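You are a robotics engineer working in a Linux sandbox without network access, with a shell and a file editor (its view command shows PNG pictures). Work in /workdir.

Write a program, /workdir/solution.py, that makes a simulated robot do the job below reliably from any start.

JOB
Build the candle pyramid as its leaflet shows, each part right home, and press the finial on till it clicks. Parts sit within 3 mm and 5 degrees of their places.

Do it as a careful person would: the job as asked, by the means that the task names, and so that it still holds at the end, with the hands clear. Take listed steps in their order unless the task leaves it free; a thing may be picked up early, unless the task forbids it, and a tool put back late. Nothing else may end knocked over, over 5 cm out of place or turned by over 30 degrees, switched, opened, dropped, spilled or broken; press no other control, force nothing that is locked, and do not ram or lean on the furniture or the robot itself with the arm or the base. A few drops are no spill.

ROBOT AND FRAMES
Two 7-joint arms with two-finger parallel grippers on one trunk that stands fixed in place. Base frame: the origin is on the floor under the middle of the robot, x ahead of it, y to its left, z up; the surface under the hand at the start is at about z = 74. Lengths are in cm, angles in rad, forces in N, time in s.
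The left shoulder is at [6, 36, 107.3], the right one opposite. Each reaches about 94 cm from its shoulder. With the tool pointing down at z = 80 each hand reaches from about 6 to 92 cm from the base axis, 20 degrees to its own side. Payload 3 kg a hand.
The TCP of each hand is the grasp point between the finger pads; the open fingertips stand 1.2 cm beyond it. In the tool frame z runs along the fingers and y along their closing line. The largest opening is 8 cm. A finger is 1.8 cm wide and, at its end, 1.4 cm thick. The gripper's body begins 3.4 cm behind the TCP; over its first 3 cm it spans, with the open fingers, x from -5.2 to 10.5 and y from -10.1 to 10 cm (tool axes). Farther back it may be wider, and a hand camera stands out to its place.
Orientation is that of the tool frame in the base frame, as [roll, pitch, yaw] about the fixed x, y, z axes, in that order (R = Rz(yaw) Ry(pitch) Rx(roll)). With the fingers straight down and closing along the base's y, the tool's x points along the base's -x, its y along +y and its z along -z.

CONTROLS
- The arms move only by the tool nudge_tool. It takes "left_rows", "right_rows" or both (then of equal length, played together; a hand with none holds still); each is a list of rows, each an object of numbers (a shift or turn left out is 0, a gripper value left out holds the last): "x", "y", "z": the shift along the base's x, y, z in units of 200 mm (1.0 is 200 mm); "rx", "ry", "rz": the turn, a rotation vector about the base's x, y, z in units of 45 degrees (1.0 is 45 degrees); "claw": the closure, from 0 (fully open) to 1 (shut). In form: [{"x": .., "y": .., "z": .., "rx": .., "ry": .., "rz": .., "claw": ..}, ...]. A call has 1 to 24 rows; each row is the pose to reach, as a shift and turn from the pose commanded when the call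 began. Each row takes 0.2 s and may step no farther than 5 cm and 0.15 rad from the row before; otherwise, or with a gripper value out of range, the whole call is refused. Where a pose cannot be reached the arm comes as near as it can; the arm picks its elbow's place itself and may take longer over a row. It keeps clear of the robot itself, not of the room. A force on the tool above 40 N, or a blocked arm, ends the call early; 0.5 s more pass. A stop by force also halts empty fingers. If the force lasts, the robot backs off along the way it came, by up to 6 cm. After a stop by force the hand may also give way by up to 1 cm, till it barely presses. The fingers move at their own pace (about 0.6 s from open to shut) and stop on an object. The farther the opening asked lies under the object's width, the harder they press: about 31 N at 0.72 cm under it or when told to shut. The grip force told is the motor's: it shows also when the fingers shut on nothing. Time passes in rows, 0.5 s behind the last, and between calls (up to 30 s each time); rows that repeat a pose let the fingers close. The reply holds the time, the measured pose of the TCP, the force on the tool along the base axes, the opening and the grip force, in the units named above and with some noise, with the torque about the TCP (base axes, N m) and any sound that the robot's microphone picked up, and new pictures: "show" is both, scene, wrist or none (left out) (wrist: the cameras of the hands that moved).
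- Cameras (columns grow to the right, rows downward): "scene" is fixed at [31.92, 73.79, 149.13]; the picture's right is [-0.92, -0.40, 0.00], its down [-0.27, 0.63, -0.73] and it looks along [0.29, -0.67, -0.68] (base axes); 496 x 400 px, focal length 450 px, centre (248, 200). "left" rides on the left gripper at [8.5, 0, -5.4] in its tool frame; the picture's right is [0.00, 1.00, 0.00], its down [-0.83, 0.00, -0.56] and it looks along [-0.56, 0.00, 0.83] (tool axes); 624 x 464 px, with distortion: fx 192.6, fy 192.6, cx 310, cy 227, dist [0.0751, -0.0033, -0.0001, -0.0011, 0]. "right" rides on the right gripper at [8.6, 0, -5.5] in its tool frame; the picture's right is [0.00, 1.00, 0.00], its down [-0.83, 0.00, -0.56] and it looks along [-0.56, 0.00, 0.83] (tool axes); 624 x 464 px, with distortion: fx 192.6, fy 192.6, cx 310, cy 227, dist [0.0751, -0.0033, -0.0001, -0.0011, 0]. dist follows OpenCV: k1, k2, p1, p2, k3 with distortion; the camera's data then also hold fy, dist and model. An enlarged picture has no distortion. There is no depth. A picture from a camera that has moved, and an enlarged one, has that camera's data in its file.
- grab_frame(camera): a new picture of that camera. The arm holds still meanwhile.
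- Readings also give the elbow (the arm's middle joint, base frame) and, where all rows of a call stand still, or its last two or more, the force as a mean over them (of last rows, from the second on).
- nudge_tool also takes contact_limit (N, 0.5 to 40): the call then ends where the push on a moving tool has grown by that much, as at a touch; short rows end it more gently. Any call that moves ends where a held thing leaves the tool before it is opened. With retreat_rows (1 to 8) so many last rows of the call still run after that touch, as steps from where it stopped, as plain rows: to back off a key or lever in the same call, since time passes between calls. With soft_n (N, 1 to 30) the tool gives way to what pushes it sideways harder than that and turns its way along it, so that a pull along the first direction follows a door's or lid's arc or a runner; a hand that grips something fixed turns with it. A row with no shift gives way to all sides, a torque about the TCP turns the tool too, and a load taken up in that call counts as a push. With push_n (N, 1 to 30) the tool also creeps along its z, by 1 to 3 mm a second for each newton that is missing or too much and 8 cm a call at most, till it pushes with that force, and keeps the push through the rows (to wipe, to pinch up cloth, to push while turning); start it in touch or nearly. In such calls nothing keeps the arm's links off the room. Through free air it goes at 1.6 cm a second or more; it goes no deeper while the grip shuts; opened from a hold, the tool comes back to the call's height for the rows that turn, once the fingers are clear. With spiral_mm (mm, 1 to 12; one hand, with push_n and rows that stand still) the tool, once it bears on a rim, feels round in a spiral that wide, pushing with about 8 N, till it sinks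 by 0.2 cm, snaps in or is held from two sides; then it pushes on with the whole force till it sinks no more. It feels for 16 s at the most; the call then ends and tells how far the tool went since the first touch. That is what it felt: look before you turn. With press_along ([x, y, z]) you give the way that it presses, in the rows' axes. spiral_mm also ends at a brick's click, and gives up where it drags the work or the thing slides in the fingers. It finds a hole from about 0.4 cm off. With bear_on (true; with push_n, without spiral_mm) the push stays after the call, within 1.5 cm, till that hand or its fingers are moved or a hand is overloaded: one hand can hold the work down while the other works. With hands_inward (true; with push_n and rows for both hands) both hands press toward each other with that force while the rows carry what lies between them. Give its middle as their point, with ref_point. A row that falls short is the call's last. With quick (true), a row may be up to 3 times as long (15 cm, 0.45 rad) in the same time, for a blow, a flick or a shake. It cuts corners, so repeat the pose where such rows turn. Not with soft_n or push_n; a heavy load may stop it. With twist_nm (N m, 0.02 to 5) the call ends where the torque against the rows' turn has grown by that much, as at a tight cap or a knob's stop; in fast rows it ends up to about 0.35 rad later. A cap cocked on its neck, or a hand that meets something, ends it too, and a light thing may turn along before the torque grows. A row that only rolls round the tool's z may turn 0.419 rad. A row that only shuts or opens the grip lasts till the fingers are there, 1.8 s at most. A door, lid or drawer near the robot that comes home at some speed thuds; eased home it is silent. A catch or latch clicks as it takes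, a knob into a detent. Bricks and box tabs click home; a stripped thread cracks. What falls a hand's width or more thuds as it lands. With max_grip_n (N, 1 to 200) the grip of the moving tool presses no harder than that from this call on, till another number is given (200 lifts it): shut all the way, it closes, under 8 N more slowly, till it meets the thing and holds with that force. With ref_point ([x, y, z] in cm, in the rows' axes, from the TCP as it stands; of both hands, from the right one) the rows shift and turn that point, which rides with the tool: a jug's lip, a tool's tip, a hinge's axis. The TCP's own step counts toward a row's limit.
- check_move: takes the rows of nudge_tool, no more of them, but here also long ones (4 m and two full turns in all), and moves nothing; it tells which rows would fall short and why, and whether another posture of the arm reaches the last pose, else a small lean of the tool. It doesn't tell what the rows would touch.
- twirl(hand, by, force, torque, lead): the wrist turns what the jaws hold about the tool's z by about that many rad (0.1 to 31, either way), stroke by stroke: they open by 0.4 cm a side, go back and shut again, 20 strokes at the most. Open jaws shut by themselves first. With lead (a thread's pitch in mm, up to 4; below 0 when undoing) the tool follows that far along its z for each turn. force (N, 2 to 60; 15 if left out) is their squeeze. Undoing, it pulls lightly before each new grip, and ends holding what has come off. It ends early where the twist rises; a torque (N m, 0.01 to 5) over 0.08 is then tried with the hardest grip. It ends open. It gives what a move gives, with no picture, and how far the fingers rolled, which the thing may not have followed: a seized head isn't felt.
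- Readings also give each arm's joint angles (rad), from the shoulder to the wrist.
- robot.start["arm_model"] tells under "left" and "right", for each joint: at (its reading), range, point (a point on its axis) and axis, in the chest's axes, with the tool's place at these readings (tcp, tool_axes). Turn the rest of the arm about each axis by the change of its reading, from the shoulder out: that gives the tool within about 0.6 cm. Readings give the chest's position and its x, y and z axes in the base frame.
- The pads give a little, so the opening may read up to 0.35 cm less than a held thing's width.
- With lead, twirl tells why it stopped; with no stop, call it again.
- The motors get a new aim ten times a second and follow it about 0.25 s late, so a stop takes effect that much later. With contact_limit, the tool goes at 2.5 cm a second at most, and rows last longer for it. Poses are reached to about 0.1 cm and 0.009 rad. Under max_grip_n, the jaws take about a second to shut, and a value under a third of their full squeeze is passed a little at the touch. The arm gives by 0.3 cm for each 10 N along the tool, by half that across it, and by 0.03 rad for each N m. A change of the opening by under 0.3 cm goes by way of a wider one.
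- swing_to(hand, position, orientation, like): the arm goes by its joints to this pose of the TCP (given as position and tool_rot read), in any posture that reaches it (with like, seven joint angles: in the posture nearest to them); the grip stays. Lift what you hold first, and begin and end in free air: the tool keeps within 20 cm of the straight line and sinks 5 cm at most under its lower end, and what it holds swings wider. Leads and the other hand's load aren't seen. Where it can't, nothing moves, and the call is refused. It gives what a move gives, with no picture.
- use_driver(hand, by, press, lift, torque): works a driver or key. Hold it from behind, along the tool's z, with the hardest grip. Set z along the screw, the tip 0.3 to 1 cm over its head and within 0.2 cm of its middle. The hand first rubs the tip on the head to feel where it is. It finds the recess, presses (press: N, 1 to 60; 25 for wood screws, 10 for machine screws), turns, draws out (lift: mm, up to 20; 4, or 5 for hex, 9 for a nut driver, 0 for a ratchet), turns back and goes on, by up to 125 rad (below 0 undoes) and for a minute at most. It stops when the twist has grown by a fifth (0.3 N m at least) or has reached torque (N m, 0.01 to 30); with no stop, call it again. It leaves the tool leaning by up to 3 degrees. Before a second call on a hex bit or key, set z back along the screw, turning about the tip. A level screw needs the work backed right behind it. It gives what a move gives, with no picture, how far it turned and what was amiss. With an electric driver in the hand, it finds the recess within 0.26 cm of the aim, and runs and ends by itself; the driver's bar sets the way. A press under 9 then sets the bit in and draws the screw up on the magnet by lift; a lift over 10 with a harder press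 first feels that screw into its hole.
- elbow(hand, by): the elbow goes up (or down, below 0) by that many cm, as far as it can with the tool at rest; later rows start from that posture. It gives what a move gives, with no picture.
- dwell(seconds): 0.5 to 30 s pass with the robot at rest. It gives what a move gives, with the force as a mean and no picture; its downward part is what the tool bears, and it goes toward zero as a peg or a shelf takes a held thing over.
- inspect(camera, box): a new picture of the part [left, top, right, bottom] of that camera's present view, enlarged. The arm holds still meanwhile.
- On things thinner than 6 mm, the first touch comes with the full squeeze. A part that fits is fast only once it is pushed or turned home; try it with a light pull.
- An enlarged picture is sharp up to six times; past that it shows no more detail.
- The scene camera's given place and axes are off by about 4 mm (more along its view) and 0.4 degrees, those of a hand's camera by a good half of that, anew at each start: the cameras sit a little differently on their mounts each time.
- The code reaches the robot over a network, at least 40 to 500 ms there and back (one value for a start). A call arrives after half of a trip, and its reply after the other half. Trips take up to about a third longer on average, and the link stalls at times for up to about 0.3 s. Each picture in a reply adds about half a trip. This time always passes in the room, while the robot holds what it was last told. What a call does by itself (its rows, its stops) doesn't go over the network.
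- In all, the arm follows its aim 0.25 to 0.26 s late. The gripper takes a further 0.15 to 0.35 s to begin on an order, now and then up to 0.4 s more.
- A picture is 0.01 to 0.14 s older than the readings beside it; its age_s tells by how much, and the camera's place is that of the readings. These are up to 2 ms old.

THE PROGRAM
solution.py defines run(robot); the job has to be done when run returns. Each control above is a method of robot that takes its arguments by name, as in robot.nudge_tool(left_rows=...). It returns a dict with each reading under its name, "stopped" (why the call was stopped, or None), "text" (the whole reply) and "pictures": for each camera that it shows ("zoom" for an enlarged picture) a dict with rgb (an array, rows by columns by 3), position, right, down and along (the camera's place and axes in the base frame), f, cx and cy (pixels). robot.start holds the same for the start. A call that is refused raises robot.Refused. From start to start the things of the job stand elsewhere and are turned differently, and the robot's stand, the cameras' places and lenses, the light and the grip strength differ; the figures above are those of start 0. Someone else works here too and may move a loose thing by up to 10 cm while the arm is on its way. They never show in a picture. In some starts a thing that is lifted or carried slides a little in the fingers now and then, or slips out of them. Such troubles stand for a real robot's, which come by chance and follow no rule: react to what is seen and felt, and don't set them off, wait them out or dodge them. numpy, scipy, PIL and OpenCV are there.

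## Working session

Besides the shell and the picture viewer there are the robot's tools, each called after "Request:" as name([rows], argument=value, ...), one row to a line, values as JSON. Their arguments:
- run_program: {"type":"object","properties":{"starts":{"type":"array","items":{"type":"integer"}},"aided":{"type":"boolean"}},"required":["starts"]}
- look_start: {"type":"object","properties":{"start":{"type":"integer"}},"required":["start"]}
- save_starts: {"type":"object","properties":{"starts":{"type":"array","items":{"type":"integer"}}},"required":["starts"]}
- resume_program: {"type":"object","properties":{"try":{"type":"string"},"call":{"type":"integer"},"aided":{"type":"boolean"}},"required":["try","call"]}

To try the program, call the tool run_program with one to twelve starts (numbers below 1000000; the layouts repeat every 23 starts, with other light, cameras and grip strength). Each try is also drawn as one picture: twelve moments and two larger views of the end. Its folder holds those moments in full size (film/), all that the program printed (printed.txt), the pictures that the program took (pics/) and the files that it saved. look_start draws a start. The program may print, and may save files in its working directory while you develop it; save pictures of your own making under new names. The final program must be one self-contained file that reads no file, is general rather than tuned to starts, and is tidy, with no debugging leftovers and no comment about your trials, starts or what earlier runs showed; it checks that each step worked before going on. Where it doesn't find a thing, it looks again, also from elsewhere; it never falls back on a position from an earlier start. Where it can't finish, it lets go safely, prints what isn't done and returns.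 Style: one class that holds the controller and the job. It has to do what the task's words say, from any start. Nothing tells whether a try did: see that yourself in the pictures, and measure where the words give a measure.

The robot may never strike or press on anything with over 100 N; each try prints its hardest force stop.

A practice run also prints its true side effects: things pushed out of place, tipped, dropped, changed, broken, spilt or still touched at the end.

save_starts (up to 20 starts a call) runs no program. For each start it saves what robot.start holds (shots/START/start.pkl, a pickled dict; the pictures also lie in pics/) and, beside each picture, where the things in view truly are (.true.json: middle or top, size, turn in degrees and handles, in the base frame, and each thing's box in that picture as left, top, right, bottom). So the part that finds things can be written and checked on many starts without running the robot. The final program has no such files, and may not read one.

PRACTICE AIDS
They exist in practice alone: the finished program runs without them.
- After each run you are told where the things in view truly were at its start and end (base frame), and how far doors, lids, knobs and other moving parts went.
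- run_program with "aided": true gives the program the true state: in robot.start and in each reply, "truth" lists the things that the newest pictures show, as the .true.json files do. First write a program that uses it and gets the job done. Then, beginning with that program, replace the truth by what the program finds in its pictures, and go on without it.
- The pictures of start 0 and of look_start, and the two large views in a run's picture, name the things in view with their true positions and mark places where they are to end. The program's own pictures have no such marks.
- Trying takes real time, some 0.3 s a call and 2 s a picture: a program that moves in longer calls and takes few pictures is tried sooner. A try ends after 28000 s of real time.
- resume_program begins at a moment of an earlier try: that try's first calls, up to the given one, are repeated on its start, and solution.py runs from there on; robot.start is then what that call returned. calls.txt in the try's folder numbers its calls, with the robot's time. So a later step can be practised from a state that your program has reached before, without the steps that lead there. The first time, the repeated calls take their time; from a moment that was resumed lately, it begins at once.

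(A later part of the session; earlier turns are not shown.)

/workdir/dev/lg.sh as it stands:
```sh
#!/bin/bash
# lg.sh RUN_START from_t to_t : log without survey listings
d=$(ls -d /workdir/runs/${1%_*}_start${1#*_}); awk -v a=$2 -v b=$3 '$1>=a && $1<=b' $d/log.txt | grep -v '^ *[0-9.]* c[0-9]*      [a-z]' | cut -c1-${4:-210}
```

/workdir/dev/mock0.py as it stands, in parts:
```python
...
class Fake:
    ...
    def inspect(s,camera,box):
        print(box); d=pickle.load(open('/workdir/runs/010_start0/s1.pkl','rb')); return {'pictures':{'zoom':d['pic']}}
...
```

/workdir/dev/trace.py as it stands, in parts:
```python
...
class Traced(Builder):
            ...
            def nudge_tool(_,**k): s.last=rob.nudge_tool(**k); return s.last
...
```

```bash
cd /workdir; dev/lg.sh 021_65 1255 1320 200; echo; dev/lg.sh 021_61 1085 1130 200; echo; dev/lg.sh 021_60 985 1030 200
```

```text
1257.0 c706    straighten right 0.7 [ 0.3  1.   0.5  0.9 -0.5  1.  -2.9] [ 0.4  1.   0.3  0.9 -0.3  1.  -3. ]
1257.0 c706    travel right (75.90 11.20 99.79 | 180.0 -18.0 32.9) [ 0.4  1.   0.3  0.9 -0.3  1.  -3. ] planned [ 0.6  0.9  0.   0.9 -0.   1.  -3.1]
1257.0 c706    travel right (75.90 11.20 99.79 | 180.0 -18.0 32.9) [ 0.4  1.   0.3  0.9 -0.3  1.  -3. ] planned [ 0.6  0.9  0.   0.9 -0.   1.  -3.1]
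1260.4 c707    travel left (71.17 35.05 108.96 | 179.9 50.6 141.2) [ 0.1  0.1 -0.1  2.1  1.2  0.6 -1.7] planned [-0.   0.1  0.   2.1  1.2  0.6 -1.7]
1260.4 c707    post left True [-12.  30.  12.] [ 0.1  0.1 -0.1  2.1  1.2  0.6 -1.7]
1260.4 c709   fit#236 finial held OK ['0.55/0.63'] [0.62 0.63] sh 1.3 d [-0.07  0.18  0.07] [0.4 1.2 0.1] (75.94 11.48 97.07 | -0.9 -0.6 -147.1)
1260.4 c711   spin hub 0.0
1260.4 c711   fit#237 hub seated OK ['0.26/0.33'] [0.41 0.27] sh 1.1 d [-0.15  0.12  0.02] [ 0.4  0.  -0.6] (75.83 11.44 90.66 | -0.3 0.1 -163.0)
1262.8 c712    bring () rest [-0.04 -0.01 -0.04] 1.0 deg
1264.7 c713    bring () rest [ 0.16 -0.01  0.05] 1.1 deg
1264.7 c715   spin hub 0.0
1264.7 c715   fit#238 hub seated OK ['0.41/0.51'] [0.52 0.49] sh 0.9 d [-0.04  0.04  0.03] [0.3 0.3 0.1] (75.79 11.49 90.69 | -0.6 -0.1 -162.9)
1264.7 c715   fit#239 finial held OK ['0.55/0.63'] [0.55 0.7 ] sh 1.2 d [-0.03 -0.01 -0.13] [-0.5 -0.3  0. ] (75.95 11.41 94.09 | -0.3 -0.7 -147.0)
1266.6 c716    bring () rest [ 0.02 -0.09 -0.07] 0.8 deg
1269.9 c717    cmd r 13 {'contact_limit': 5} (75.79 11.22 95.15 | -180.0 -18.1 32.9) F [0.0, 0.3, 3.3] w 2.07 13.2 heard: snap
1269.9 c717    bring (0.14, inf) rest [0.01 0.   0.15] 0.7 deg
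1273.3 c719    cmd r 8 {'push_n': 10, 'press_along': [0.0005373785224882368, 0.0048187544027411084, -0.9999882453460791]} (75.80 11.26 95.14 | -180.0 -18.4 32.9) F [0.0, 0.0, 9.9] w 2.05 21.6
1275.5 c720    cmd r 8 {'push_n': 18, 'press_along': [0.0005373785224882368, 0.0048187544027411084, -0.9999882453460791]} (75.89 11.30 95.01 | -179.9 -18.8 32.9) F [-1.7, -0.3, 17.3] w 2.05 21.7
1277.7 c721    cmd r 8 {'push_n': 28, 'press_along': [0.0005373785224882368, 0.0048187544027411084, -0.9999882453460791]} (75.93 11.36 95.00 | -179.8 -19.2 32.8) F [-0.9, 0.1, 27.8] w 2.05 21.1
1280.4 c722    cmd r 2 {} (75.94 11.34 95.04 | -179.8 -19.2 32.8) F [0.6, -1.3, 0.5] w 3.45 0.0 heard: pop
1281.8 c724    cmd r 11 {'contact_limit': 5} (75.89 11.24 95.00 | -179.8 -18.4 32.8) F [-0.3, 0.6, 0.9] w 3.45 0.0 TOUCH 2 (
1281.8 c726   spin hub -0.0
1281.8 c726   fit#240 hub seated OK ['0.31/0.45'] [0.4  0.49] sh 0.7 d [-0.04  0.08 -0.01] [-0.2 -0.1 -0.3] (75.75 11.57 90.68 | -0.4 -0.1 -163.1)
1281.8 c726   fit#241 finial loose OK ['0.49/0.59', '0.33/0.38', '0.23/0.28'] [0.52 0.61] sh 1.1 d [ 0.05  0.11 -0.1 ] [-0.3 -0.8 -0.3] (75.81 11.66 92.39 | 0.3 0.6 -147.6)
1281.8 c726   NOTE finial 0 off [ 0.05  0.11 -0.1 ] 0.9 deg
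1285.2 c727    travel left (80.44 35.23 97.93 | 179.8 50.4 118.6) [-0.   0.6 -0.1  1.6  1.2  1.  -1.9] planned [-0.3  0.6  0.2  1.6  1.   0.9 -1.9]
1285.2 c727    post left True [-0. 32. 12.] [-0.   0.6 -0.1  1.6  1.2  1.  -1.9]
1290.6 c729    travel right (66.83 2.47 99.70 | 179.8 36.6 -84.4) [ 0.1  0.5  0.4  1.7  0.5  0.8 -1.6] planned [ 0.3  0.5  0.2  1.6  0.7  0.9 -1.6]
1290.6 c729    post right True [ -8. -19.  16.] [ 0.1  0.5  0.4  1.7  0.5  0.8 -1.6]
1293.8 c731    travel left (55.87 24.86 97.68 | 179.8 50.5 106.2) [ 0.   0.  -0.   2.4  1.3  0.9 -2.2] planned [ 0.1  0.  -0.   2.4  1.3  0.9 -2.2]
1293.8 c731    post left True [-23.  22.  12.] [ 0.   0.  -0.   2.4  1.3  0.9 -2.2]
1300.3 c734    straighten right 22.1 [ 0.9  0.2 -0.3  2.1 -0.8  0.5  1.4] [ 0.6  0.2 -0.   2.1 -0.9  0.5  1.4]
1300.3 c734    travel right (59.74 -0.22 102.79 | 180.0 36.4 173.9) [ 0.6  0.2 -0.   2.1 -0.9  0.5  1.4] planned [ 0.6  0.2 -0.   2.1 -0.9  0.5  1.4]
1300.3 c734    post right True [-26. -11.  19.] [ 0.6  0.2 -0.   2.1 -0.9  0.5  1.4]
1300.3 c735 REVIEW
1300.3 c735   spin turntable 0.0
1300.3 c735   fit#242 turntable seated OK ['0.67/0.73'] [0.76 0.6  0.83 0.72] sh 2.5 d [ 0.04 -0.    0.01] [-0.1 -0.2 -0. ] (75.93 11.39 76.47 | -0.0 -0.2 -59.0)
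1300.3 c735   fit#243 fir tree seated OK ['0.60/0.70'] [0.62 0.77 0.72 0.68] sh 3.0 d [ 0.11 -0.23  0.06] [ 0.1 -0.  -0.1] (78.02 7.93 77.26 | -0.1 -0.1 121.2)
1300.3 c735   fit#244 toadstool seated OK ['0.41/0.53'] [0.53 0.38 0.59 0.48] sh 2.8 d [ 0.09 -0.24  0.09] [ 0.2  0.1 -0.1] (77.88 14.85 77.28 | -0.2 0.2 -103.9)
1300.3 c735   fit#245 acorn seated OK ['0.45/0.53'] [0.5  0.57 0.57 0.46] sh 3.6 d [ 0.14 -0.18  0.07] [-0.1 -0.   0.2] (71.99 11.34 77.26 | -0.0 -0.1 -28.2)
1300.3 c735   fit#246 candle seated OK ['0.45/0.53'] [0.52 0.49 0.63 0.45] sh 3.2 d [ 0.09 -0.12  0.  ] [ 0.1 -0.1  0.2] (70.19 17.88 76.44 | 0.1 0.1 -42.4)
1300.3 c735   fit#247 candle seated OK ['0.54/0.63'] [0.63 0.61 0.71 0.59] sh 2.6 d [ 0.16 -0.18  0.04] [ 0.3 -0.2 -0.1] (70.68 4.65 76.47 | 0.3 0.3 -77.4)
1300.3 c735   fit#248 candle seated OK ['0.54/0.60'] [0.52 0.   0.68 0.  ] sh 1.7 d [ 0.06 -0.15  0.  ] [0.1 0.  0.1] (81.22 18.20 76.44 | -0.0 0.1 -100.7)
1300.3 c735   fit#249 candle seated OK ['0.56/0.64'] [0.66 0.54 0.57 0.73] sh 2.3 d [ 0.07 -0.17  0.04] [ 0.   0.1 -0.2] (81.65 5.02 76.47 | -0.0 0.1 -14.2)
1300.3 c735   fit#250 pillar seated OK ['0.52/0.67'] [0.69 0.52 0.73 0.7 ] sh 2.8 d [ 0.07 -0.2   0.01] [-0.3 -0.1  0. ] (83.71 11.64 74.90 | -0.1 -0.2 -30.4)
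1300.3 c735   fit#251 pillar seated OK ['0.57/0.60'] [0.66 0.5  0.68 0.57] sh 2.9 d [ 0.05 -0.17  0.01] [-0.2 -0.1 -0.1] (68.10 11.18 74.90 | 0.2 -0.0 -132.9)
1300.3 c735   fit#252 bridge bar seated OK ['0.55/0.63'] [0.68 0.52 0.77 0.45] sh 2.7 d [ 0.08 -0.13  0.02] [ 0.2 -0.   0.1] (75.93 11.46 87.26 | 0.3 -0.0 2.0)
1300.3 c735   spin hub 2.0
1300.3 c735   fit#253 hub seated OK ['0.31/0.40'] [0.51 0.25 0.62 0.26] sh 1.3 d [ 0.12 -0.22 -0.03] [-0.7 -0.3  1.4] (75.82 11.52 90.62 | 0.2 0.1 -161.8)
1300.3 c735   fit#254 vane seated OK ['0.28/0.34'] [0.16 0.45 0.45 0.5 ] sh 1.6 d [-0.02  0.02  0.08] [ 0.3 -1.  -1.6] (77.85 12.33 92.32 | 1.1 3.8 18.0)
1300.3 c735   fit#255 vane seated OK ['0.67/0.70'] [0.   0.82 0.55 0.65] sh 2.3 d [ 0.15 -0.22  0.07] [ 0.1 -0.3  0.3] (75.57 9.40 92.40 | 0.6 3.3 -101.3)
1300.3 c735   fit#256 vane seated OK ['0.56/0.63'] [0.37 0.8  0.7  0.73] sh 2.1 d [ 0.3  -0.19  0.08] [-0.7  0.2 -0.1] (74.53 12.88 92.36 | -0.2 3.0 139.5)
1300.3 c735   fit#257 vane seated OK ['0.52/0.58'] [0.43 0.28 0.71 0.67] sh 1.3 d [-0.01 -0.1   0.05] [0.4 0.5 0. ] (76.30 13.48 92.41 | -0.1 3.3 78.0)
1300.3 c735   fit#258 vane seated OK ['0.61/0.66'] [0.48 0.82 0.43 0.67] sh 1.4 d [ 0.11 -0.11  0.08] [-1.1 -0.8  0.7] (77.56 10.08 92.37 | 0.2 3.6 -39.8)
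1300.3 c735   fit#259 vane seated OK ['0.61/0.66'] [0.42 0.71 0.68 0.71] sh 2.3 d [ 0.05 -0.22 -0.  ] [-0.7 -0.   0.6] (74.00 10.76 92.39 | 0.5 3.2 -161.1)
1300.3 c735   fit#260 finial seated OK ['0.44/0.57'] [0.41 0.55 0.64 0.59] sh 2.4 d [ 0.16 -0.16  0.03] [0.1 0.  0. ] (76.01 11.43 92.33 | -0.1 0.1 -148.2)
1309.2 c737    travel left (46.03 41.91 106.00 | -180.0 -0.1 -179.7) [-0.3 -0.4  0.2  2.5  0.1  1.  -0.2] planned [-0.1 -0.4 -0.   2.5 -0.   1.  -0.1]
1314.5 c739    straighten right 28.1 [ 0.4 -0.5 -0.5  2.5 -0.3  1.1  0.1] [-0.1 -0.4 -0.1  2.6 -0.   1.  -0.1]
1314.5 c739    travel right (45.93 -42.11 105.89 | 179.8 0.3 -179.7) [-0.1 -0.4 -0.1  2.6 -0.   1.  -0.1] planned [-0.1 -0.4 -0.1  2.5 -0.   1.  -0.1]

1085.3 c666    bring () rest [-0.09 -0.13  0.06] 1.1 deg
1085.3 c668   spin hub 0.0
1085.3 c668   fit#234 hub seated OK ['0.31/0.48'] [0.41 0.65] sh 0.6 d [-0.    0.03 -0.  ] [0.4 0.3 0.1] (66.01 0.18 90.58 | -0.3 0.2 101.4)
1085.3 c668   fit#235 finial held OK ['0.54/0.59', '0.54/0.59'] [0.58 0.6 ] sh 1.2 d [-0.03  0.01  0.02] [ 0.1  0.5 -0. ] (65.86 0.07 94.16 | 1.6 0.7 174.5)
1087.0 c669    bring () rest [-0.02 -0.06  0.1 ] 0.4 deg
1090.6 c670    cmd r 14 {'contact_limit': 5} (66.01 0.22 95.30 | 179.6 18.4 -5.5) F [-0.1, -0.7, 0.0] w 2.08 17.1 heard: snap TOUCH 14 
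1090.6 c670    bring (0.14, inf) rest [-0.04  0.05  0.34] 0.4 deg
1094.3 c672    cmd r 8 {'push_n': 10, 'press_along': [0.010437161154120146, -0.01058682923025229, -0.9998894862503024]} (66.12 0.22 95.32 | 179.7 18.2 -5.5) F [-0.4, -1.1, 10.6] w 2.06 21.7
1096.5 c673    cmd r 8 {'push_n': 18, 'press_along': [0.010437161154120146, -0.01058682923025229, -0.9998894862503024]} (66.18 0.21 95.24 | 179.8 18.0 -5.5) F [-1.9, -0.3, 17.8] w 2.04 21.3
1098.6 c674    cmd r 8 {'push_n': 28, 'press_along': [0.010437161154120146, -0.01058682923025229, -0.9998894862503024]} (66.28 0.22 94.83 | 179.7 17.7 -5.6) F [-1.8, -2.1, 27.9] w 2.08 21.5
1101.0 c675    cmd r 2 {} (66.33 0.23 94.94 | 179.7 17.7 -5.6) F [-0.7, 0.6, 0.8] w 3.58 0.0 heard: pop
1102.1 c677    cmd r 11 {'contact_limit': 5} (66.39 0.20 94.80 | 179.7 17.9 -5.6) F [0.0, 0.9, 1.6] w 3.59 0.0 TOUCH 2 (
1102.1 c679   spin hub 0.0
1102.1 c679   fit#236 hub seated OK ['0.26/0.37'] [0.35 0.4 ] sh 0.6 d [-0.17 -0.17  0.02] [ 0.2 -0.1 -0. ] (65.84 0.01 90.59 | -0.4 0.0 101.3)
1102.1 c679   fit#237 finial loose OK ['0.48/0.58', '0.37/0.46', '0.27/0.33'] [0.57 0.59] sh 1.1 d [0.19 0.19 0.13] [ 0.7 -0.9 -0.1] (66.02 0.20 92.52 | -0.8 1.2 174.2)
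1102.1 c679   NOTE finial 0 off [0.19 0.19 0.13] 1.1 deg
1102.1 c679    post left True [ 0. 32. 22.] [ 0.1  0.3 -0.2  1.7  0.8  1.7 -2.3]
1106.0 c681    travel right (66.10 -12.67 99.56 | 180.0 36.5 -39.1) [ 0.2  0.6  0.   1.4  0.5  1.6 -2.3] planned [ 0.2  0.6  0.1  1.4  0.5  1.6 -2.3]
1106.0 c681    post right True [  8. -19.  16.] [ 0.2  0.6  0.   1.4  0.5  1.6 -2.3]
1112.0 c683    travel left (47.96 0.13 102.27 | 179.8 33.6 179.8) [ 0.7 -0.   0.1  2.4 -0.9  0.5  1.4] planned [ 0.6 -0.1  0.2  2.4 -0.8  0.5  1.4]
1112.0 c683    post left True [-28.   0.  19.] [ 0.7 -0.   0.1  2.4 -0.9  0.5  1.4]
1114.7 c685    travel right (52.56 -19.95 97.87 | -179.9 50.3 -83.8) [ 0.1  0.  -0.1  2.4  1.   1.1 -2.3] planned [ 0.1  0.  -0.   2.4  1.   1.1 -2.3]
1114.7 c685    post right True [-12. -30.  12.] [ 0.1  0.  -0.1  2.4  1.   1.1 -2.3]
1114.7 c686 REVIEW
1114.7 c686   spin turntable 0.0
1114.7 c686   fit#238 turntable seated OK ['0.61/0.68'] [0.75 0.48 0.77 0.74] sh 2.4 d [-0.08 -0.   -0.03] [-0.1  0.3  0.1] (65.94 0.19 76.49 | 0.0 0.1 -41.1)
1114.7 c686   fit#239 fir tree seated OK ['0.56/0.63'] [0.55 0.7  0.63 0.6 ] sh 2.7 d [-0.02 -0.06  0.03] [-0.   0.3 -0.2] (68.95 -2.52 77.25 | 0.2 -0.3 153.6)
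1114.7 c686   fit#240 toadstool seated OK ['0.39/0.50'] [0.5  0.56 0.4  0.59] sh 2.8 d [-0.01 -0.03  0.05] [0.2 0.  0.1] (66.71 4.06 77.27 | -0.1 0.1 -99.5)
1114.7 c686   fit#241 acorn seated OK ['0.49/0.55'] [0.56 0.55 0.53 0.55] sh 2.8 d [0.   0.03 0.06] [0.  0.2 0.1] (62.18 -1.10 77.29 | 0.1 0.2 16.1)
1114.7 c686   fit#242 candle seated OK ['0.48/0.56'] [0.67 0.76 0.29 0.57] sh 2.9 d [-0.   -0.03  0.02] [0.1 0.2 0.2] (59.36 -5.39 76.49 | 0.1 0.2 14.1)
1114.7 c686   fit#243 candle seated OK ['0.53/0.60'] [0.43 0.63 0.66 0.68] sh 2.8 d [ 0.03  0.07 -0.01] [-0.1 -0.1  0.3] (72.57 -5.30 76.46 | 0.1 0.1 -175.8)
1114.7 c686   fit#244 candle seated OK ['0.54/0.61'] [0.59 0.   0.46 0.77] sh 2.3 d [-0.04 -0.02  0.03] [ 0.   0.2 -0.1] (59.33 5.69 76.50 | -0.2 0.0 -78.0)
1114.7 c686   fit#245 candle seated OK ['0.57/0.66'] [0.4  0.73 0.71 0.74] sh 1.8 d [-0.05  0.01 -0.01] [ 0.3 -0.   0.1] (72.50 5.70 76.45 | 0.2 0.0 0.1)
1114.7 c686   fit#246 pillar seated OK ['0.52/0.60'] [0.58 0.63 0.63 0.58] sh 2.3 d [-0.07 -0.01  0.01] [-0.1  0.3 -0.2] (65.89 7.96 74.93 | -0.3 0.1 -44.8)
1114.7 c686   fit#247 pillar seated OK ['0.56/0.60'] [0.  0.6 0.6 0.6] sh 2.1 d [-0.    0.04 -0.02] [0.2 0.1 0. ] (65.94 -7.59 74.91 | 0.0 0.2 -45.1)
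1114.7 c686   fit#248 bridge bar seated OK ['0.61/0.67'] [0.59 0.67 0.63 0.74] sh 1.9 d [0.01 0.04 0.  ] [0.1 0.3 0.1] (65.97 0.22 87.28 | 0.3 -0.0 90.0)
1114.7 c686   spin hub 0.0
1114.7 c686   fit#249 hub seated OK ['0.34/0.42'] [0.37 0.43 0.26 0.6 ] sh 1.4 d [-0.   -0.02  0.07] [-0.2  0.1 -0.6] (65.84 0.03 90.60 | 0.0 0.4 100.9)
1114.7 c686   fit#250 vane seated OK ['0.52/0.55'] [0.33 0.51 0.75 0.65] sh 1.9 d [-0.06 -0.02  0.04] [ 0.5  0.8 -0.3] (65.50 2.21 92.45 | 0.4 3.2 101.0)
1114.7 c686   fit#251 vane seated OK ['0.50/0.55'] [0.11 0.7  0.83 0.63] sh 2.8 d [ 0.05 -0.    0.08] [0.3 0.7 0.1] (64.08 0.91 92.41 | -0.8 3.4 161.1)
1114.7 c686   fit#252 vane seated OK ['0.57/0.62'] [0.6  0.8  0.39 0.52] sh 1.8 d [-0.02  0.03  0.  ] [ 0.7 -0.1  2. ] (67.87 -0.42 92.41 | 1.5 4.2 -17.3)
1114.7 c686   fit#253 vane seated OK ['0.65/0.70'] [0.59 0.77 0.63 0.76] sh 3.0 d [-0.02  0.02  0.07] [-0.7 -0.2  0.2] (64.41 -1.16 92.42 | 0.8 3.3 -138.9)
1114.7 c686   fit#254 vane seated OK ['0.73/0.76'] [0.   0.79 0.71 0.77] sh 2.4 d [-0.09 -0.02  0.01] [-0.9 -1.  -2. ] (66.37 -1.85 92.43 | -0.4 3.2 -79.1)
1114.7 c686   fit#255 vane seated OK ['0.49/0.54'] [0.36 0.73 0.58 0.48] sh 1.4 d [-0.08 -0.1   0.06] [2.3 0.5 2.2] (67.58 1.37 92.42 | -1.3 3.3 41.6)
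1114.7 c686   fit#256 finial seated OK ['0.29/0.36'] [0.43 0.32 0.38 0.36] sh 2.5 d [-0.01 -0.03  0.03] [-0.   0.   0.1] (65.95 0.15 92.37 | 0.1 -0.0 173.8)
1125.2 c689    straighten left 19.4 [ 0.5 -0.5 -0.6  2.5 -0.3  1.1  0.1] [-0.1 -0.4 -0.   2.5 -0.   1.  -0.1]
1125.2 c689    travel left (45.83 41.94 106.26 | -179.6 0.2 -179.9) [-0.1 -0.4 -0.   2.5 -0.   1.  -0.1] planned [-0.1 -0.4 -0.   2.5 -0.   1.  -0.1]
1129.3 c690    travel right (45.95 -41.99 106.10 | 179.9 0.0 179.8) [-0.3 -0.4  0.1  2.5  0.   1.  -0.2] planned [-0.1 -0.4 -0.   2.5 -0.   1.  -0.1]

 985.5 c615    bring () rest [ 0.08 -0.08 -0.06] 1.1 deg
 985.5 c617   spin hub 0.0
 985.5 c617   fit#205 hub seated OK ['0.25/0.40'] [0.56 0.3 ] sh 0.8 d [ 0.01 -0.    0.  ] [-0.2  0.   0.2] (65.89 5.05 90.57 | -0.4 1.6 -61.1)
 985.5 c617   fit#206 finial held OK ['0.52/0.62', '0.33/0.40', '0.28/0.33'] [0.61 0.63] sh 1.2 d [-0.03  0.04 -0.02] [ 0.6  0.8 -0. ] (66.01 4.92 93.98 | -1.8 -3.5 163.1)
 987.3 c618    bring () rest [ 0.04 -0.04  0.03] 0.1 deg
 990.6 c619    cmd l 13 {'contact_limit': 5} (65.82 5.07 95.27 | -179.9 -0.6 -17.0) F [0.3, -1.1, 0.3] w 2.09 21.5 heard: snap TOUCH 13 
 990.6 c619    bring (0.14, inf) rest [0.   0.   0.35] 0.2 deg
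 993.9 c621    cmd l 8 {'push_n': 10, 'press_along': [-0.019134238189770832, 0.02559548549218123, -0.9994892455906248]} (65.89 4.98 95.24 | -179.6 -0.9 -17.0) F [-0.1, 0.3, 8.9] w 2.06 35.3
 996.1 c622    cmd l 8 {'push_n': 18, 'press_along': [-0.019134238189770832, 0.02559548549218123, -0.9994892455906248]} (65.94 4.96 95.23 | -179.6 -1.3 -17.0) F [-0.9, 0.7, 18.8] w 2.06 34.6
 998.4 c623    cmd l 8 {'push_n': 28, 'press_along': [-0.019134238189770832, 0.02559548549218123, -0.9994892455906248]} (65.97 4.96 94.83 | -179.6 -1.6 -16.9) F [-1.8, 0.9, 28.4] w 2.1 35.6
1000.6 c624    cmd l 2 {} (66.05 4.95 94.87 | -179.6 -1.4 -16.9) F [-0.1, -0.8, -0.5] w 3.47 0.1
1002.0 c626    cmd l 11 {'contact_limit': 5} (66.04 4.92 94.82 | -179.7 -1.6 -16.9) F [-0.2, -0.3, 1.5] w 3.47 0.0 TOUCH 2 (
1002.0 c628   spin hub 0.0
1002.0 c628   fit#207 hub seated OK ['0.22/0.41'] [0.54 0.3 ] sh 0.7 d [-0.01  0.02  0.01] [-0.4 -0.3 -0.4] (65.88 5.07 90.58 | -0.3 1.2 -61.5)
1002.0 c628   fit#208 finial loose OK ['0.46/0.61', '0.25/0.31', '0.25/0.35'] [0.64 0.5 ] sh 1.0 d [ 0.01 -0.01  0.04] [-0.3  0.3 -0.1] (65.92 5.03 92.42 | -0.2 -1.2 162.5)
1002.0 c628   NOTE finial 0 off [ 0.01 -0.01  0.04] 0.5 deg
1007.8 c629    travel left (71.65 18.87 98.36 | 179.9 65.0 67.5) [-0.1  0.8  0.1  1.3  0.9  1.6 -2.2] planned [-0.1  0.8  0.1  1.3  0.9  1.6 -2.2]
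1007.8 c629    post left True [ 9. 22. 10.] [-0.1  0.8  0.1  1.3  0.9  1.6 -2.2]
1010.6 c631    travel right (71.54 -9.05 99.16 | -179.9 64.9 -67.1) [ 0.2  0.8 -0.   1.3  1.1  1.6 -2.1] planned [ 0.   0.8  0.2  1.3  0.9  1.5 -2.1]
1010.6 c631    post right True [  9. -22.  11.] [ 0.2  0.8 -0.   1.3  1.1  1.6 -2.1]
1013.6 c633    travel left (54.09 9.82 99.26 | -179.8 36.3 106.6) [ 0.2  0.   0.2  2.4  1.   0.5 -1.7] planned [ 0.5 -0.  -0.   2.4  1.   0.5 -1.7]
1013.6 c633    post left True [-15.  15.  16.] [ 0.2  0.   0.2  2.4  1.   0.5 -1.7]
1017.4 c635    travel right (46.09 -8.19 97.63 | 179.9 50.2 -106.5) [ 0.4 -0.1  0.1  2.6  1.7  0.6 -2.2] planned [ 0.5 -0.1 -0.   2.6  1.6  0.6 -2.2]
1017.4 c635    post right True [-23. -22.  12.] [ 0.4 -0.1  0.1  2.6  1.7  0.6 -2.2]
1017.4 c636 REVIEW
1017.4 c636   spin turntable 0.0
1017.4 c636   fit#209 turntable seated OK ['0.60/0.66'] [0.67 0.58 0.68 0.69] sh 2.2 d [-0.02  0.09 -0.01] [-0.   0.3 -0.5] (65.90 5.10 76.46 | -0.0 -0.1 165.4)
1017.4 c636   fit#210 fir tree seated OK ['0.56/0.71'] [0.69 0.71 0.74 0.69] sh 2.7 d [-0.01  0.15  0.07] [-0.2 -0.2 -0.1] (62.02 6.15 77.25 | 0.3 -0.0 -149.5)
1017.4 c636   fit#211 toadstool seated OK ['0.44/0.54'] [0.56 0.53 0.48 0.57] sh 3.3 d [-0.02  0.13  0.08] [-0.3  0.   0.1] (66.95 1.27 77.26 | 0.2 0.2 121.7)
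1017.4 c636   fit#212 acorn seated OK ['0.48/0.56'] [0.53 0.56 0.6  0.53] sh 3.0 d [0.07 0.09 0.06] [ 0.1 -0.1  0.2] (68.78 7.93 77.23 | -0.1 0.1 -165.2)
1017.4 c636   fit#213 candle seated OK ['0.57/0.70'] [0.61 0.7  0.79 0.77] sh 1.7 d [-0.    0.01  0.03] [-0.   0.1 -0.2] (72.54 10.47 76.45 | -0.0 0.1 -1.0)
1017.4 c636   fit#214 candle seated OK ['0.51/0.59'] [0.59 0.75 0.4  0.61] sh 2.9 d [0.02 0.13 0.02] [0.1 0.  0.4] (59.29 -0.35 76.44 | 0.1 0.0 44.6)
1017.4 c636   fit#215 candle seated OK ['0.55/0.63'] [0.65 0.46 0.61 0.63] sh 2.2 d [-0.    0.07  0.01] [-0.3 -0.1  0.1] (59.36 10.66 76.43 | -0.0 -0.3 -75.8)
1017.4 c636   fit#216 candle seated OK ['0.60/0.68'] [0.69 0.63 0.82 0.68] sh 2.2 d [0.   0.09 0.03] [-0.2  0.4  0.1] (72.44 -0.51 76.45 | -0.4 -0.2 -81.1)
1017.4 c636   fit#217 pillar seated OK ['0.53/0.58'] [0.63 0.44 0.63 0.58] sh 2.5 d [-0.04  0.04  0.01] [-0.1  0.2 -0.1] (65.79 -2.77 74.89 | -0.2 0.1 -44.4)
1017.4 c636   fit#218 pillar seated OK ['0.54/0.63'] [0.64 0.65 0.51 0.68] sh 2.3 d [ 0.1   0.07 -0.  ] [-0.1 -0.3 -0.1] (66.08 12.86 74.87 | 0.1 -0.3 -43.4)
1017.4 c636   fit#219 bridge bar seated OK ['0.57/0.64'] [0.65 0.72 0.49 0.68] sh 2.3 d [0.01 0.05 0.01] [-0.1 -0.1  0. ] (65.92 5.04 87.24 | -0.1 0.1 89.5)
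1017.4 c636   spin hub -2.0
1017.4 c636   fit#220 hub seated OK ['0.53/0.60'] [0.64 0.51 0.52 0.73] sh 1.3 d [0.04 0.03 0.02] [-0.6 -0.2 -2.3] (65.97 5.10 90.54 | -0.6 0.7 -64.3)
1017.4 c636   fit#221 vane seated OK ['0.61/0.64'] [0.7  0.48 0.75 0.46] sh 0.8 d [-0.07  0.    0.04] [ 1.6 -0.2  0.9] (67.05 6.83 92.36 | 0.4 3.2 57.3)
1017.4 c636   fit#222 vane seated OK ['0.61/0.64'] [0.44 0.8  0.46 0.66] sh 1.2 d [0.13 0.07 0.02] [-0.3 -0.8  1.7] (66.92 3.17 92.36 | -0.4 3.0 -62.7)
1017.4 c636   fit#223 vane seated OK ['0.53/0.58'] [0.69 0.45 0.52 0.68] sh 2.2 d [0.05 0.07 0.03] [-0.2  0.4  1.1] (63.90 5.22 92.39 | -0.0 3.1 177.2)
1017.4 c636   fit#224 vane seated OK ['0.66/0.68'] [0.75 0.72 0.69 0.42] sh 1.7 d [ 0.02  0.1  -0.  ] [ 0.2 -0.8  1.9] (67.96 4.93 92.34 | -0.1 3.0 -2.1)
1017.4 c636   fit#225 vane seated OK ['0.61/0.66'] [0.74 0.34 0.75 0.42] sh 1.5 d [-0.05 -0.06  0.08] [2.  1.1 2.3] (64.97 6.98 92.35 | -0.4 3.1 117.2)
1017.4 c636   fit#226 vane seated OK ['0.60/0.64'] [0.   0.65 0.72 0.58] sh 2.1 d [0.02 0.12 0.16] [-1.3  0.5  1.3] (64.85 3.35 92.33 | -0.1 2.8 -122.7)
1017.4 c636   fit#227 finial seated OK ['0.49/0.62'] [0.66 0.69 0.57 0.53] sh 2.6 d [0.03 0.08 0.05] [-0.1 -0.  -0.3] (65.94 5.07 92.34 | 0.1 0.0 161.4)
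1025.9 c638    travel left (46.01 41.94 106.14 | -179.9 0.2 -179.7) [-0.3 -0.4  0.2  2.5  0.1  1.  -0.2] planned [-0.1 -0.4 -0.1  2.5 -0.   1.  -0.1]
1029.6 c639    travel right (45.85 -42.13 105.90 | -180.0 0.1 179.7) [-0.3 -0.4  0.2  2.5  0.1  1.  -0.2] planned [-0.1 -0.4 -0.   2.5 -0.   1.  -0.1]
```

```bash
cd /workdir; ls runs/021_start65 runs/021_start65/film; grep -h 'heard' runs/02*/log.txt | sed -E 's/.*heard/heard/' | cut -c1-30 | sort | uniq -c; ls runs/*.png 2>/dev/null | head
```

```text
runs/021_start65:
calls.txt
film
film.png
fits.pkl
lay1.pkl
lay2.pkl
log.txt
pics
printed.txt
solution.py

runs/021_start65/film:
00_0s.png
01_52s.png
02_100s.png
03_151s.png
04_225s.png
05_329s.png
06_414s.png
07_568s.png
08_792s.png
09_985s.png
10_1154s.png
11_1315s.png
      2 heard: pop
      1 heard: snap
      2 heard: snap TOUCH 13 
      1 heard: snap TOUCH 14 
      1 heard: thud
```

```bash
cd /workdir; sed -n '712,726p' runs/021_start65/calls.txt | cut -c1-260; echo; sed -n '666,678p' runs/021_start61/calls.txt | cut -c1-200; ls dev
```

```text
712 1262.8 s nudge_tool
713 1264.7 s nudge_tool
714 1264.8 s inspect
715 1265.1 s inspect
716 1266.6 s nudge_tool
717 1269.9 s nudge_tool
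718 1271.0 s nudge_tool
719 1273.3 s nudge_tool
720 1275.5 s nudge_tool
721 1277.7 s nudge_tool
722 1280.4 s nudge_tool
723 1280.5 s inspect
724 1281.8 s nudge_tool
725 1281.9 s inspect
726 1282.1 s inspect

666 1085.3 s nudge_tool
667 1085.4 s inspect
668 1085.5 s inspect
669 1087.0 s nudge_tool
670 1090.6 s nudge_tool
671 1092.1 s nudge_tool
672 1094.3 s nudge_tool
673 1096.5 s nudge_tool
674 1098.6 s nudge_tool
675 1101.0 s nudge_tool
676 1101.0 s inspect
677 1102.1 s nudge_tool
678 1102.2 s inspect
base.py
build.sh
cal0.py
ed.py
ev.sh
exp_assembly.py
ins.py
lay0.pkl
lay1.pkl
lay10.pkl
lay11.pkl
lay12.pkl
lay13.pkl
lay14.pkl
lay15.pkl
lay16.pkl
lay17.pkl
lay18.pkl
lay19.pkl
lay2.pkl
lay20.pkl
lay21.pkl
lay22.pkl
lay3.pkl
lay4.pkl
lay5.pkl
lay6.pkl
lay7.pkl
lay8.pkl
lay9.pkl
lg.sh
load.py
maps.py
mfit.py
mock.py
mock0.py
mosaic.py
old.py
ortho.py
pic.py
rp.py
sv.py
t_search.py
t_stock.py
t_take.py
tail_noise.py
tail_survey.py
tile.py
trace.py
u.py
```

View /workdir/runs/021_start65/film.png

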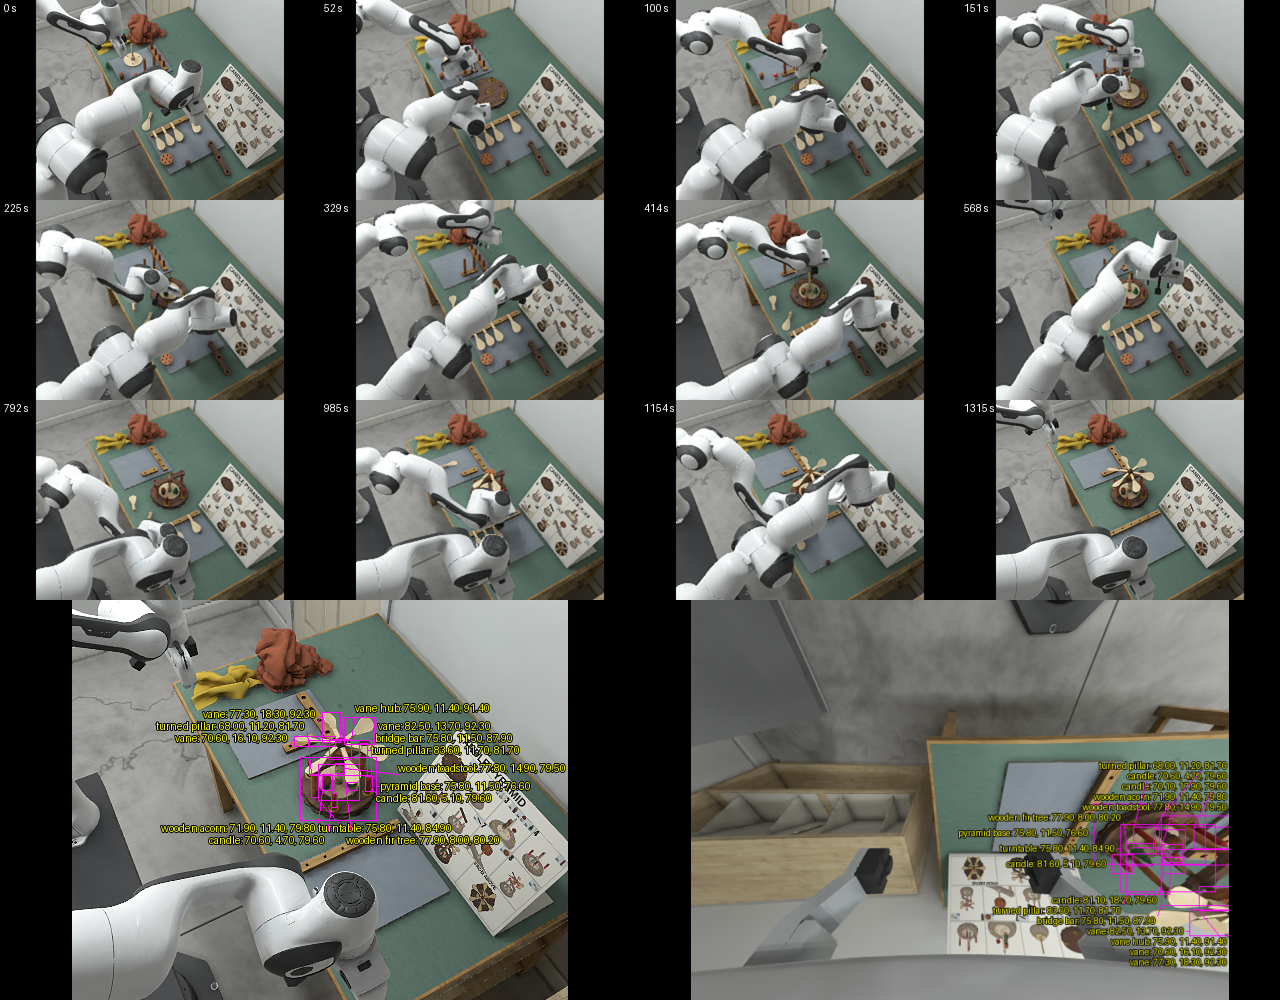

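```bash
cd /workdir; cat > solution.py <<'EOF'
import numpy as np
def run(robot):
    last=[robot.start]
    def go(tag,rows,**o):
        r=robot.nudge_tool(right_rows=rows,**o); last[0]=r
        extra=[l[:120] for l in r['text'].split('\n') if l.strip() and not l.startswith(('left_','right_','chest','t:','left joints','right joints'))]
        print(tag,np.round(r['right_position'],2),r['right_force'],r['right_width'],r['right_gripper_force'],*extra)
        return r
    print(robot.start['right_position'])
    go('down',[{'z':-0.8/20*k/4} for k in (1,2,3,4)])
    for k in range(12):
        r=go('step',[{'z':-0.1/20}]*3)
        if r['right_force'][2]>12: break
    for k in range(8):
        r=go('up',[{'z':0.1/20}]*3)
    for k in range(8):
        r=go('dn',[{'z':-0.1/20}]*3)
        if r['right_force'][2]>3: break
    go('open',[{'claw':1-3.5/8}]*2)
    go('rise',[{'z':k*0.4/20} for k in range(1,11)],contact_limit=5)
    robot.inspect(camera='left',box=[230,120,390,280])
EOF
```

```text
(no output)
```

Request:
resume_program(try="021_start65", call=716)

```text
start 65: the program ran to its end; ended at 1306 s after 30 calls; force stops 0; side effects: none; picture: runs/022_start65/film.png
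truly, at the start (base frame, cm): pyramid base middle [75.8, 11.4, 76.6], turned 2.0 degrees; turntable middle [68.4, 44.2, 83.4], turned 92.0 degrees; wooden fir tree middle [52.1, 45.5, 77.0], turned -97.0 degrees; wooden toadstool middle [63.5, 29.6, 77.2], turned 100.0 degrees; wooden acorn middle [56.3, 33.9, 77.5], turned -139.0 degrees; candle middle [82.6, 46.4, 78.1], turned -91.0 degrees; candle middle [82.5, 40.9, 78.1], turned -91.0 degrees; candle middle [82.4, 35.4, 78.1], turned -91.0 degrees; candle middle [82.3, 29.9, 78.1], turned -91.0 degrees; turned pillar middle [69.8, 30.1, 81.9], turned -91.0 degrees; turned pillar middle [75.8, 30.0, 81.9], turned -91.0 degrees; bridge bar middle [77.9, -34.5, 75.3], turned -94.0 degrees; vane hub middle [54.8, -23.5, 75.8], turned 167.0 degrees; vane middle [55.8, -13.0, 76.7], turned -90.0 degrees; vane middle [61.0, -13.0, 76.7], turned -90.0 degrees; vane middle [66.2, -13.0, 76.7], turned -90.0 degrees
truly, at the end (base frame, cm): pyramid base middle [75.8, 11.5, 76.6], turned 2.0 degrees; turntable middle [75.8, 11.4, 84.9], turned 31.0 degrees; wooden fir tree middle [77.9, 8.0, 80.2], turned 51.0 degrees; wooden toadstool middle [77.7, 14.9, 79.5], turned 56.0 degrees; wooden acorn middle [71.8, 11.4, 79.8], turned -51.0 degrees; candle middle [81.6, 5.0, 79.6], turned -164.0 degrees; candle middle [70.1, 17.9, 79.6], turned -146.0 degrees; candle middle [81.1, 18.2, 79.6], turned 92.0 degrees; candle middle [70.6, 4.7, 79.6], turned 152.0 degrees; turned pillar middle [83.6, 11.7, 81.7], turned 48.0 degrees; turned pillar middle [68.0, 11.2, 81.7], turned -89.0 degrees; bridge bar middle [75.8, 11.5, 87.9], turned -178.0 degrees; vane hub middle [75.8, 11.4, 91.4], turned -42.0 degrees; vane middle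 [70.6, 16.1, 92.3], turned 138.0 degrees; vane middle [82.5, 13.7, 92.3], turned 18.0 degrees; vane middle [77.3, 18.3, 92.3], turned 78.0 degrees
[75.69, 11.18, 96.61]
down [75.67 11.22 95.88] [0.5, -0.4, 0.1] 2.08 12.8
step [75.67 11.19 95.76] [-0.1, 0.5, -0.2] 2.08 12.7
step [75.67 11.25 95.62] [-0.1, -0.2, -1.0] 2.08 13.2
step [75.66 11.22 95.52] [0.0, 0.4, 0.4] 2.08 12.8
step [75.67 11.22 95.42] [-0.1, 0.5, -0.4] 2.08 13.0
step [75.68 11.21 95.34] [0.1, 1.3, 0.1] 2.08 13.2
step [75.69 11.24 95.23] [0.5, 0.4, -0.2] 2.08 13.4
step [75.64 11.15 95.2 ] [0.7, 0.7, 2.7] 2.08 12.9
step [75.67 11.19 95.08] [-0.9, 0.5, 2.1] 2.08 12.6 heard: snap
step [75.67 11.19 95.08] [0.0, 1.4, 1.2] 2.08 13.0
step [75.67 11.2  95.08] [-0.2, -0.4, 3.6] 2.08 13.3
step [75.68 11.21 95.08] [0.1, 0.5, 5.6] 2.08 12.8
step [75.66 11.18 95.08] [0.1, 0.2, 7.5] 2.08 13.1
up [75.68 11.2  95.08] [-0.8, 0.0, 6.3] 2.08 13.0
up [75.7  11.21 95.08] [0.0, -0.4, 5.6] 2.08 13.1
up [75.71 11.21 95.08] [-1.1, 1.2, 2.3] 2.08 13.1
up [75.7  11.21 95.08] [1.1, 0.8, 0.9] 2.08 13.8
up [75.71 11.21 95.11] [0.4, -0.7, -2.0] 2.08 12.9
up [75.73 11.22 95.19] [-0.4, 0.8, -1.5] 2.08 12.8
up [75.65 11.22 95.35] [0.5, -0.5, -1.4] 2.08 13.0
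up [75.66 11.24 95.45] [-1.2, 0.8, -1.4] 2.08 13.1
dn [75.6  11.27 95.34] [0.4, 0.4, -1.4] 2.08 13.0
dn [75.58 11.17 95.27] [0.6, 0.5, -0.9] 2.08 13.3
dn [75.64 11.28 95.13] [-0.1, 0.2, -1.5] 2.08 12.9
dn [75.6  11.25 95.08] [0.5, 0.1, -0.5] 2.08 12.6
dn [75.6  11.25 95.08] [0.2, -0.7, 2.2] 2.08 13.2
dn [75.6  11.25 95.08] [-0.8, -0.1, 4.5] 2.08 12.9
open [75.6  11.21 94.9 ] [-0.1, -0.6, 0.5] 3.46 0.0
rise [75.64 11.27 98.94] [0.4, 0.2, 1.1] 3.46 0.0
```

```bash
cd /workdir; cat > solution.py <<'EOF'
import numpy as np
def run(robot):
    last=[robot.start]
    def go(tag,rows,**o):
        r=robot.nudge_tool(right_rows=rows,**o); last[0]=r
        extra=[l[:120] for l in r['text'].split('\n') if l.strip() and not l.startswith(('left_','right_','chest','t:','left joints','right joints'))]
        print(tag,np.round(r['right_position'],2),r['right_force'],r['right_width'],r['right_gripper_force'],*extra)
        return r
    print(robot.start['right_position'])
    go('down',[{'z':-1.6/20*k/12} for k in range(1,13)],contact_limit=5)
    for f in (10,18,28):
        go('push',[{'claw':0.999}]*8,push_n=f)
    go('open',[{'claw':1-3.5/8}]*2)
    go('still',[{}]*2)
    go('up',[{'z':0.15/20}]*2)
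    go('close',[{'claw':1-1.6/8}]*2)
    for k in range(4):
        r=go('up',[{'z':0.15/20}]*3)
    for k in range(10):
        r=go('dn',[{'z':-0.15/20}]*3)
        if r['right_force'][2]>6: break
    go('open',[{'claw':1-3.5/8}]*2)
    go('rise',[{'z':k*0.4/20} for k in range(1,11)],contact_limit=5)
EOF
```

```text
(no output)
```

Request:
resume_program(try="021_start65", call=716)

```text
start 65: the program ran to its end; ended at 1293 s after 15 calls; force stops 0; side effects: pyr vane0 is still touched; pyr vane3 is still touched; picture: runs/023_start65/film.png
truly, at the start (base frame, cm): pyramid base middle [75.8, 11.4, 76.6], turned 2.0 degrees; turntable middle [68.4, 44.2, 83.4], turned 92.0 degrees; wooden fir tree middle [52.1, 45.5, 77.0], turned -97.0 degrees; wooden toadstool middle [63.5, 29.6, 77.2], turned 100.0 degrees; wooden acorn middle [56.3, 33.9, 77.5], turned -139.0 degrees; candle middle [82.6, 46.4, 78.1], turned -91.0 degrees; candle middle [82.5, 40.9, 78.1], turned -91.0 degrees; candle middle [82.4, 35.4, 78.1], turned -91.0 degrees; candle middle [82.3, 29.9, 78.1], turned -91.0 degrees; turned pillar middle [69.8, 30.1, 81.9], turned -91.0 degrees; turned pillar middle [75.8, 30.0, 81.9], turned -91.0 degrees; bridge bar middle [77.9, -34.5, 75.3], turned -94.0 degrees; vane hub middle [54.8, -23.5, 75.8], turned 167.0 degrees; vane middle [55.8, -13.0, 76.7], turned -90.0 degrees; vane middle [61.0, -13.0, 76.7], turned -90.0 degrees; vane middle [66.2, -13.0, 76.7], turned -90.0 degrees
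truly, at the end (base frame, cm): pyramid base middle [75.8, 11.5, 76.6], turned 2.0 degrees; turntable middle [75.8, 11.4, 84.9], turned 30.0 degrees; wooden fir tree middle [77.8, 8.0, 80.2], turned 50.0 degrees; wooden toadstool middle [77.8, 14.9, 79.5], turned 54.0 degrees; wooden acorn middle [71.9, 11.5, 79.8], turned -52.0 degrees; candle middle [81.6, 5.0, 79.6], turned -164.0 degrees; candle middle [70.1, 17.9, 79.6], turned -146.0 degrees; candle middle [81.2, 18.2, 79.6], turned 92.0 degrees; candle middle [70.6, 4.7, 79.6], turned 152.0 degrees; turned pillar middle [83.6, 11.7, 81.7], turned 48.0 degrees; turned pillar middle [68.0, 11.2, 81.7], turned -89.0 degrees; bridge bar middle [75.9, 11.5, 87.9], turned -178.0 degrees; vane hub middle [75.8, 11.4, 91.4], turned -40.0 degrees; vane middle [70.5, 15.9, 92.6], turned 140.0 degrees; vane middle [82.4, 13.7, 92.3], turned 20.0 degrees; vane middle [77.1, 18.3, 92.4], turned 80.0 degrees
[75.69, 11.18, 96.61]
down [75.72 11.2  95.2 ] [0.4, 0.2, 1.6] 2.08 12.9
push [75.85 11.38 95.08] [-0.5, -0.3, 10.5] 2.07 21.7 heard: snap
push [76.09 11.48 94.95] [-1.7, -0.2, 16.7] 2.07 21.7
push [76.33 11.71 94.94] [-4.2, -1.4, 27.3] 2.07 21.2
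open [76.31 11.6  95.01] [0.2, -1.0, 0.2] 3.57 0.1 heard: pop
still [76.31 11.6  95.01] [-0.1, -0.5, 0.3] 3.57 0.0
up [76.45 11.64 94.91] [-0.6, -0.3, 24.6] 3.56 0.1
close [76.31 11.79 94.93] [-2.1, 0.6, 24.1] 2.12 17.1 heard: snap
up [76.29 11.74 94.93] [-2.3, 1.2, 23.0] 2.14 16.9
up [76.3  11.76 94.94] [-1.8, 1.6, 20.9] 2.14 17.0
up [76.26 11.7  94.92] [-2.7, 1.5, 19.3] 2.14 17.1
up [76.25 11.7  94.92] [-1.7, 1.1, 17.0] 2.14 16.6
dn [76.23 11.72 94.92] [-2.4, 1.0, 18.2] 2.14 16.9
open [76.28 11.72 95.  ] [0.5, -0.5, -0.6] 3.49 0.2
rise [76.25 11.64 94.93] [0.4, -0.4, 0.9] 3.49 0.1 stopped in row 2 (right hand): the force on the tool changed by as much as was asked; the commanded pose now lies on the
```

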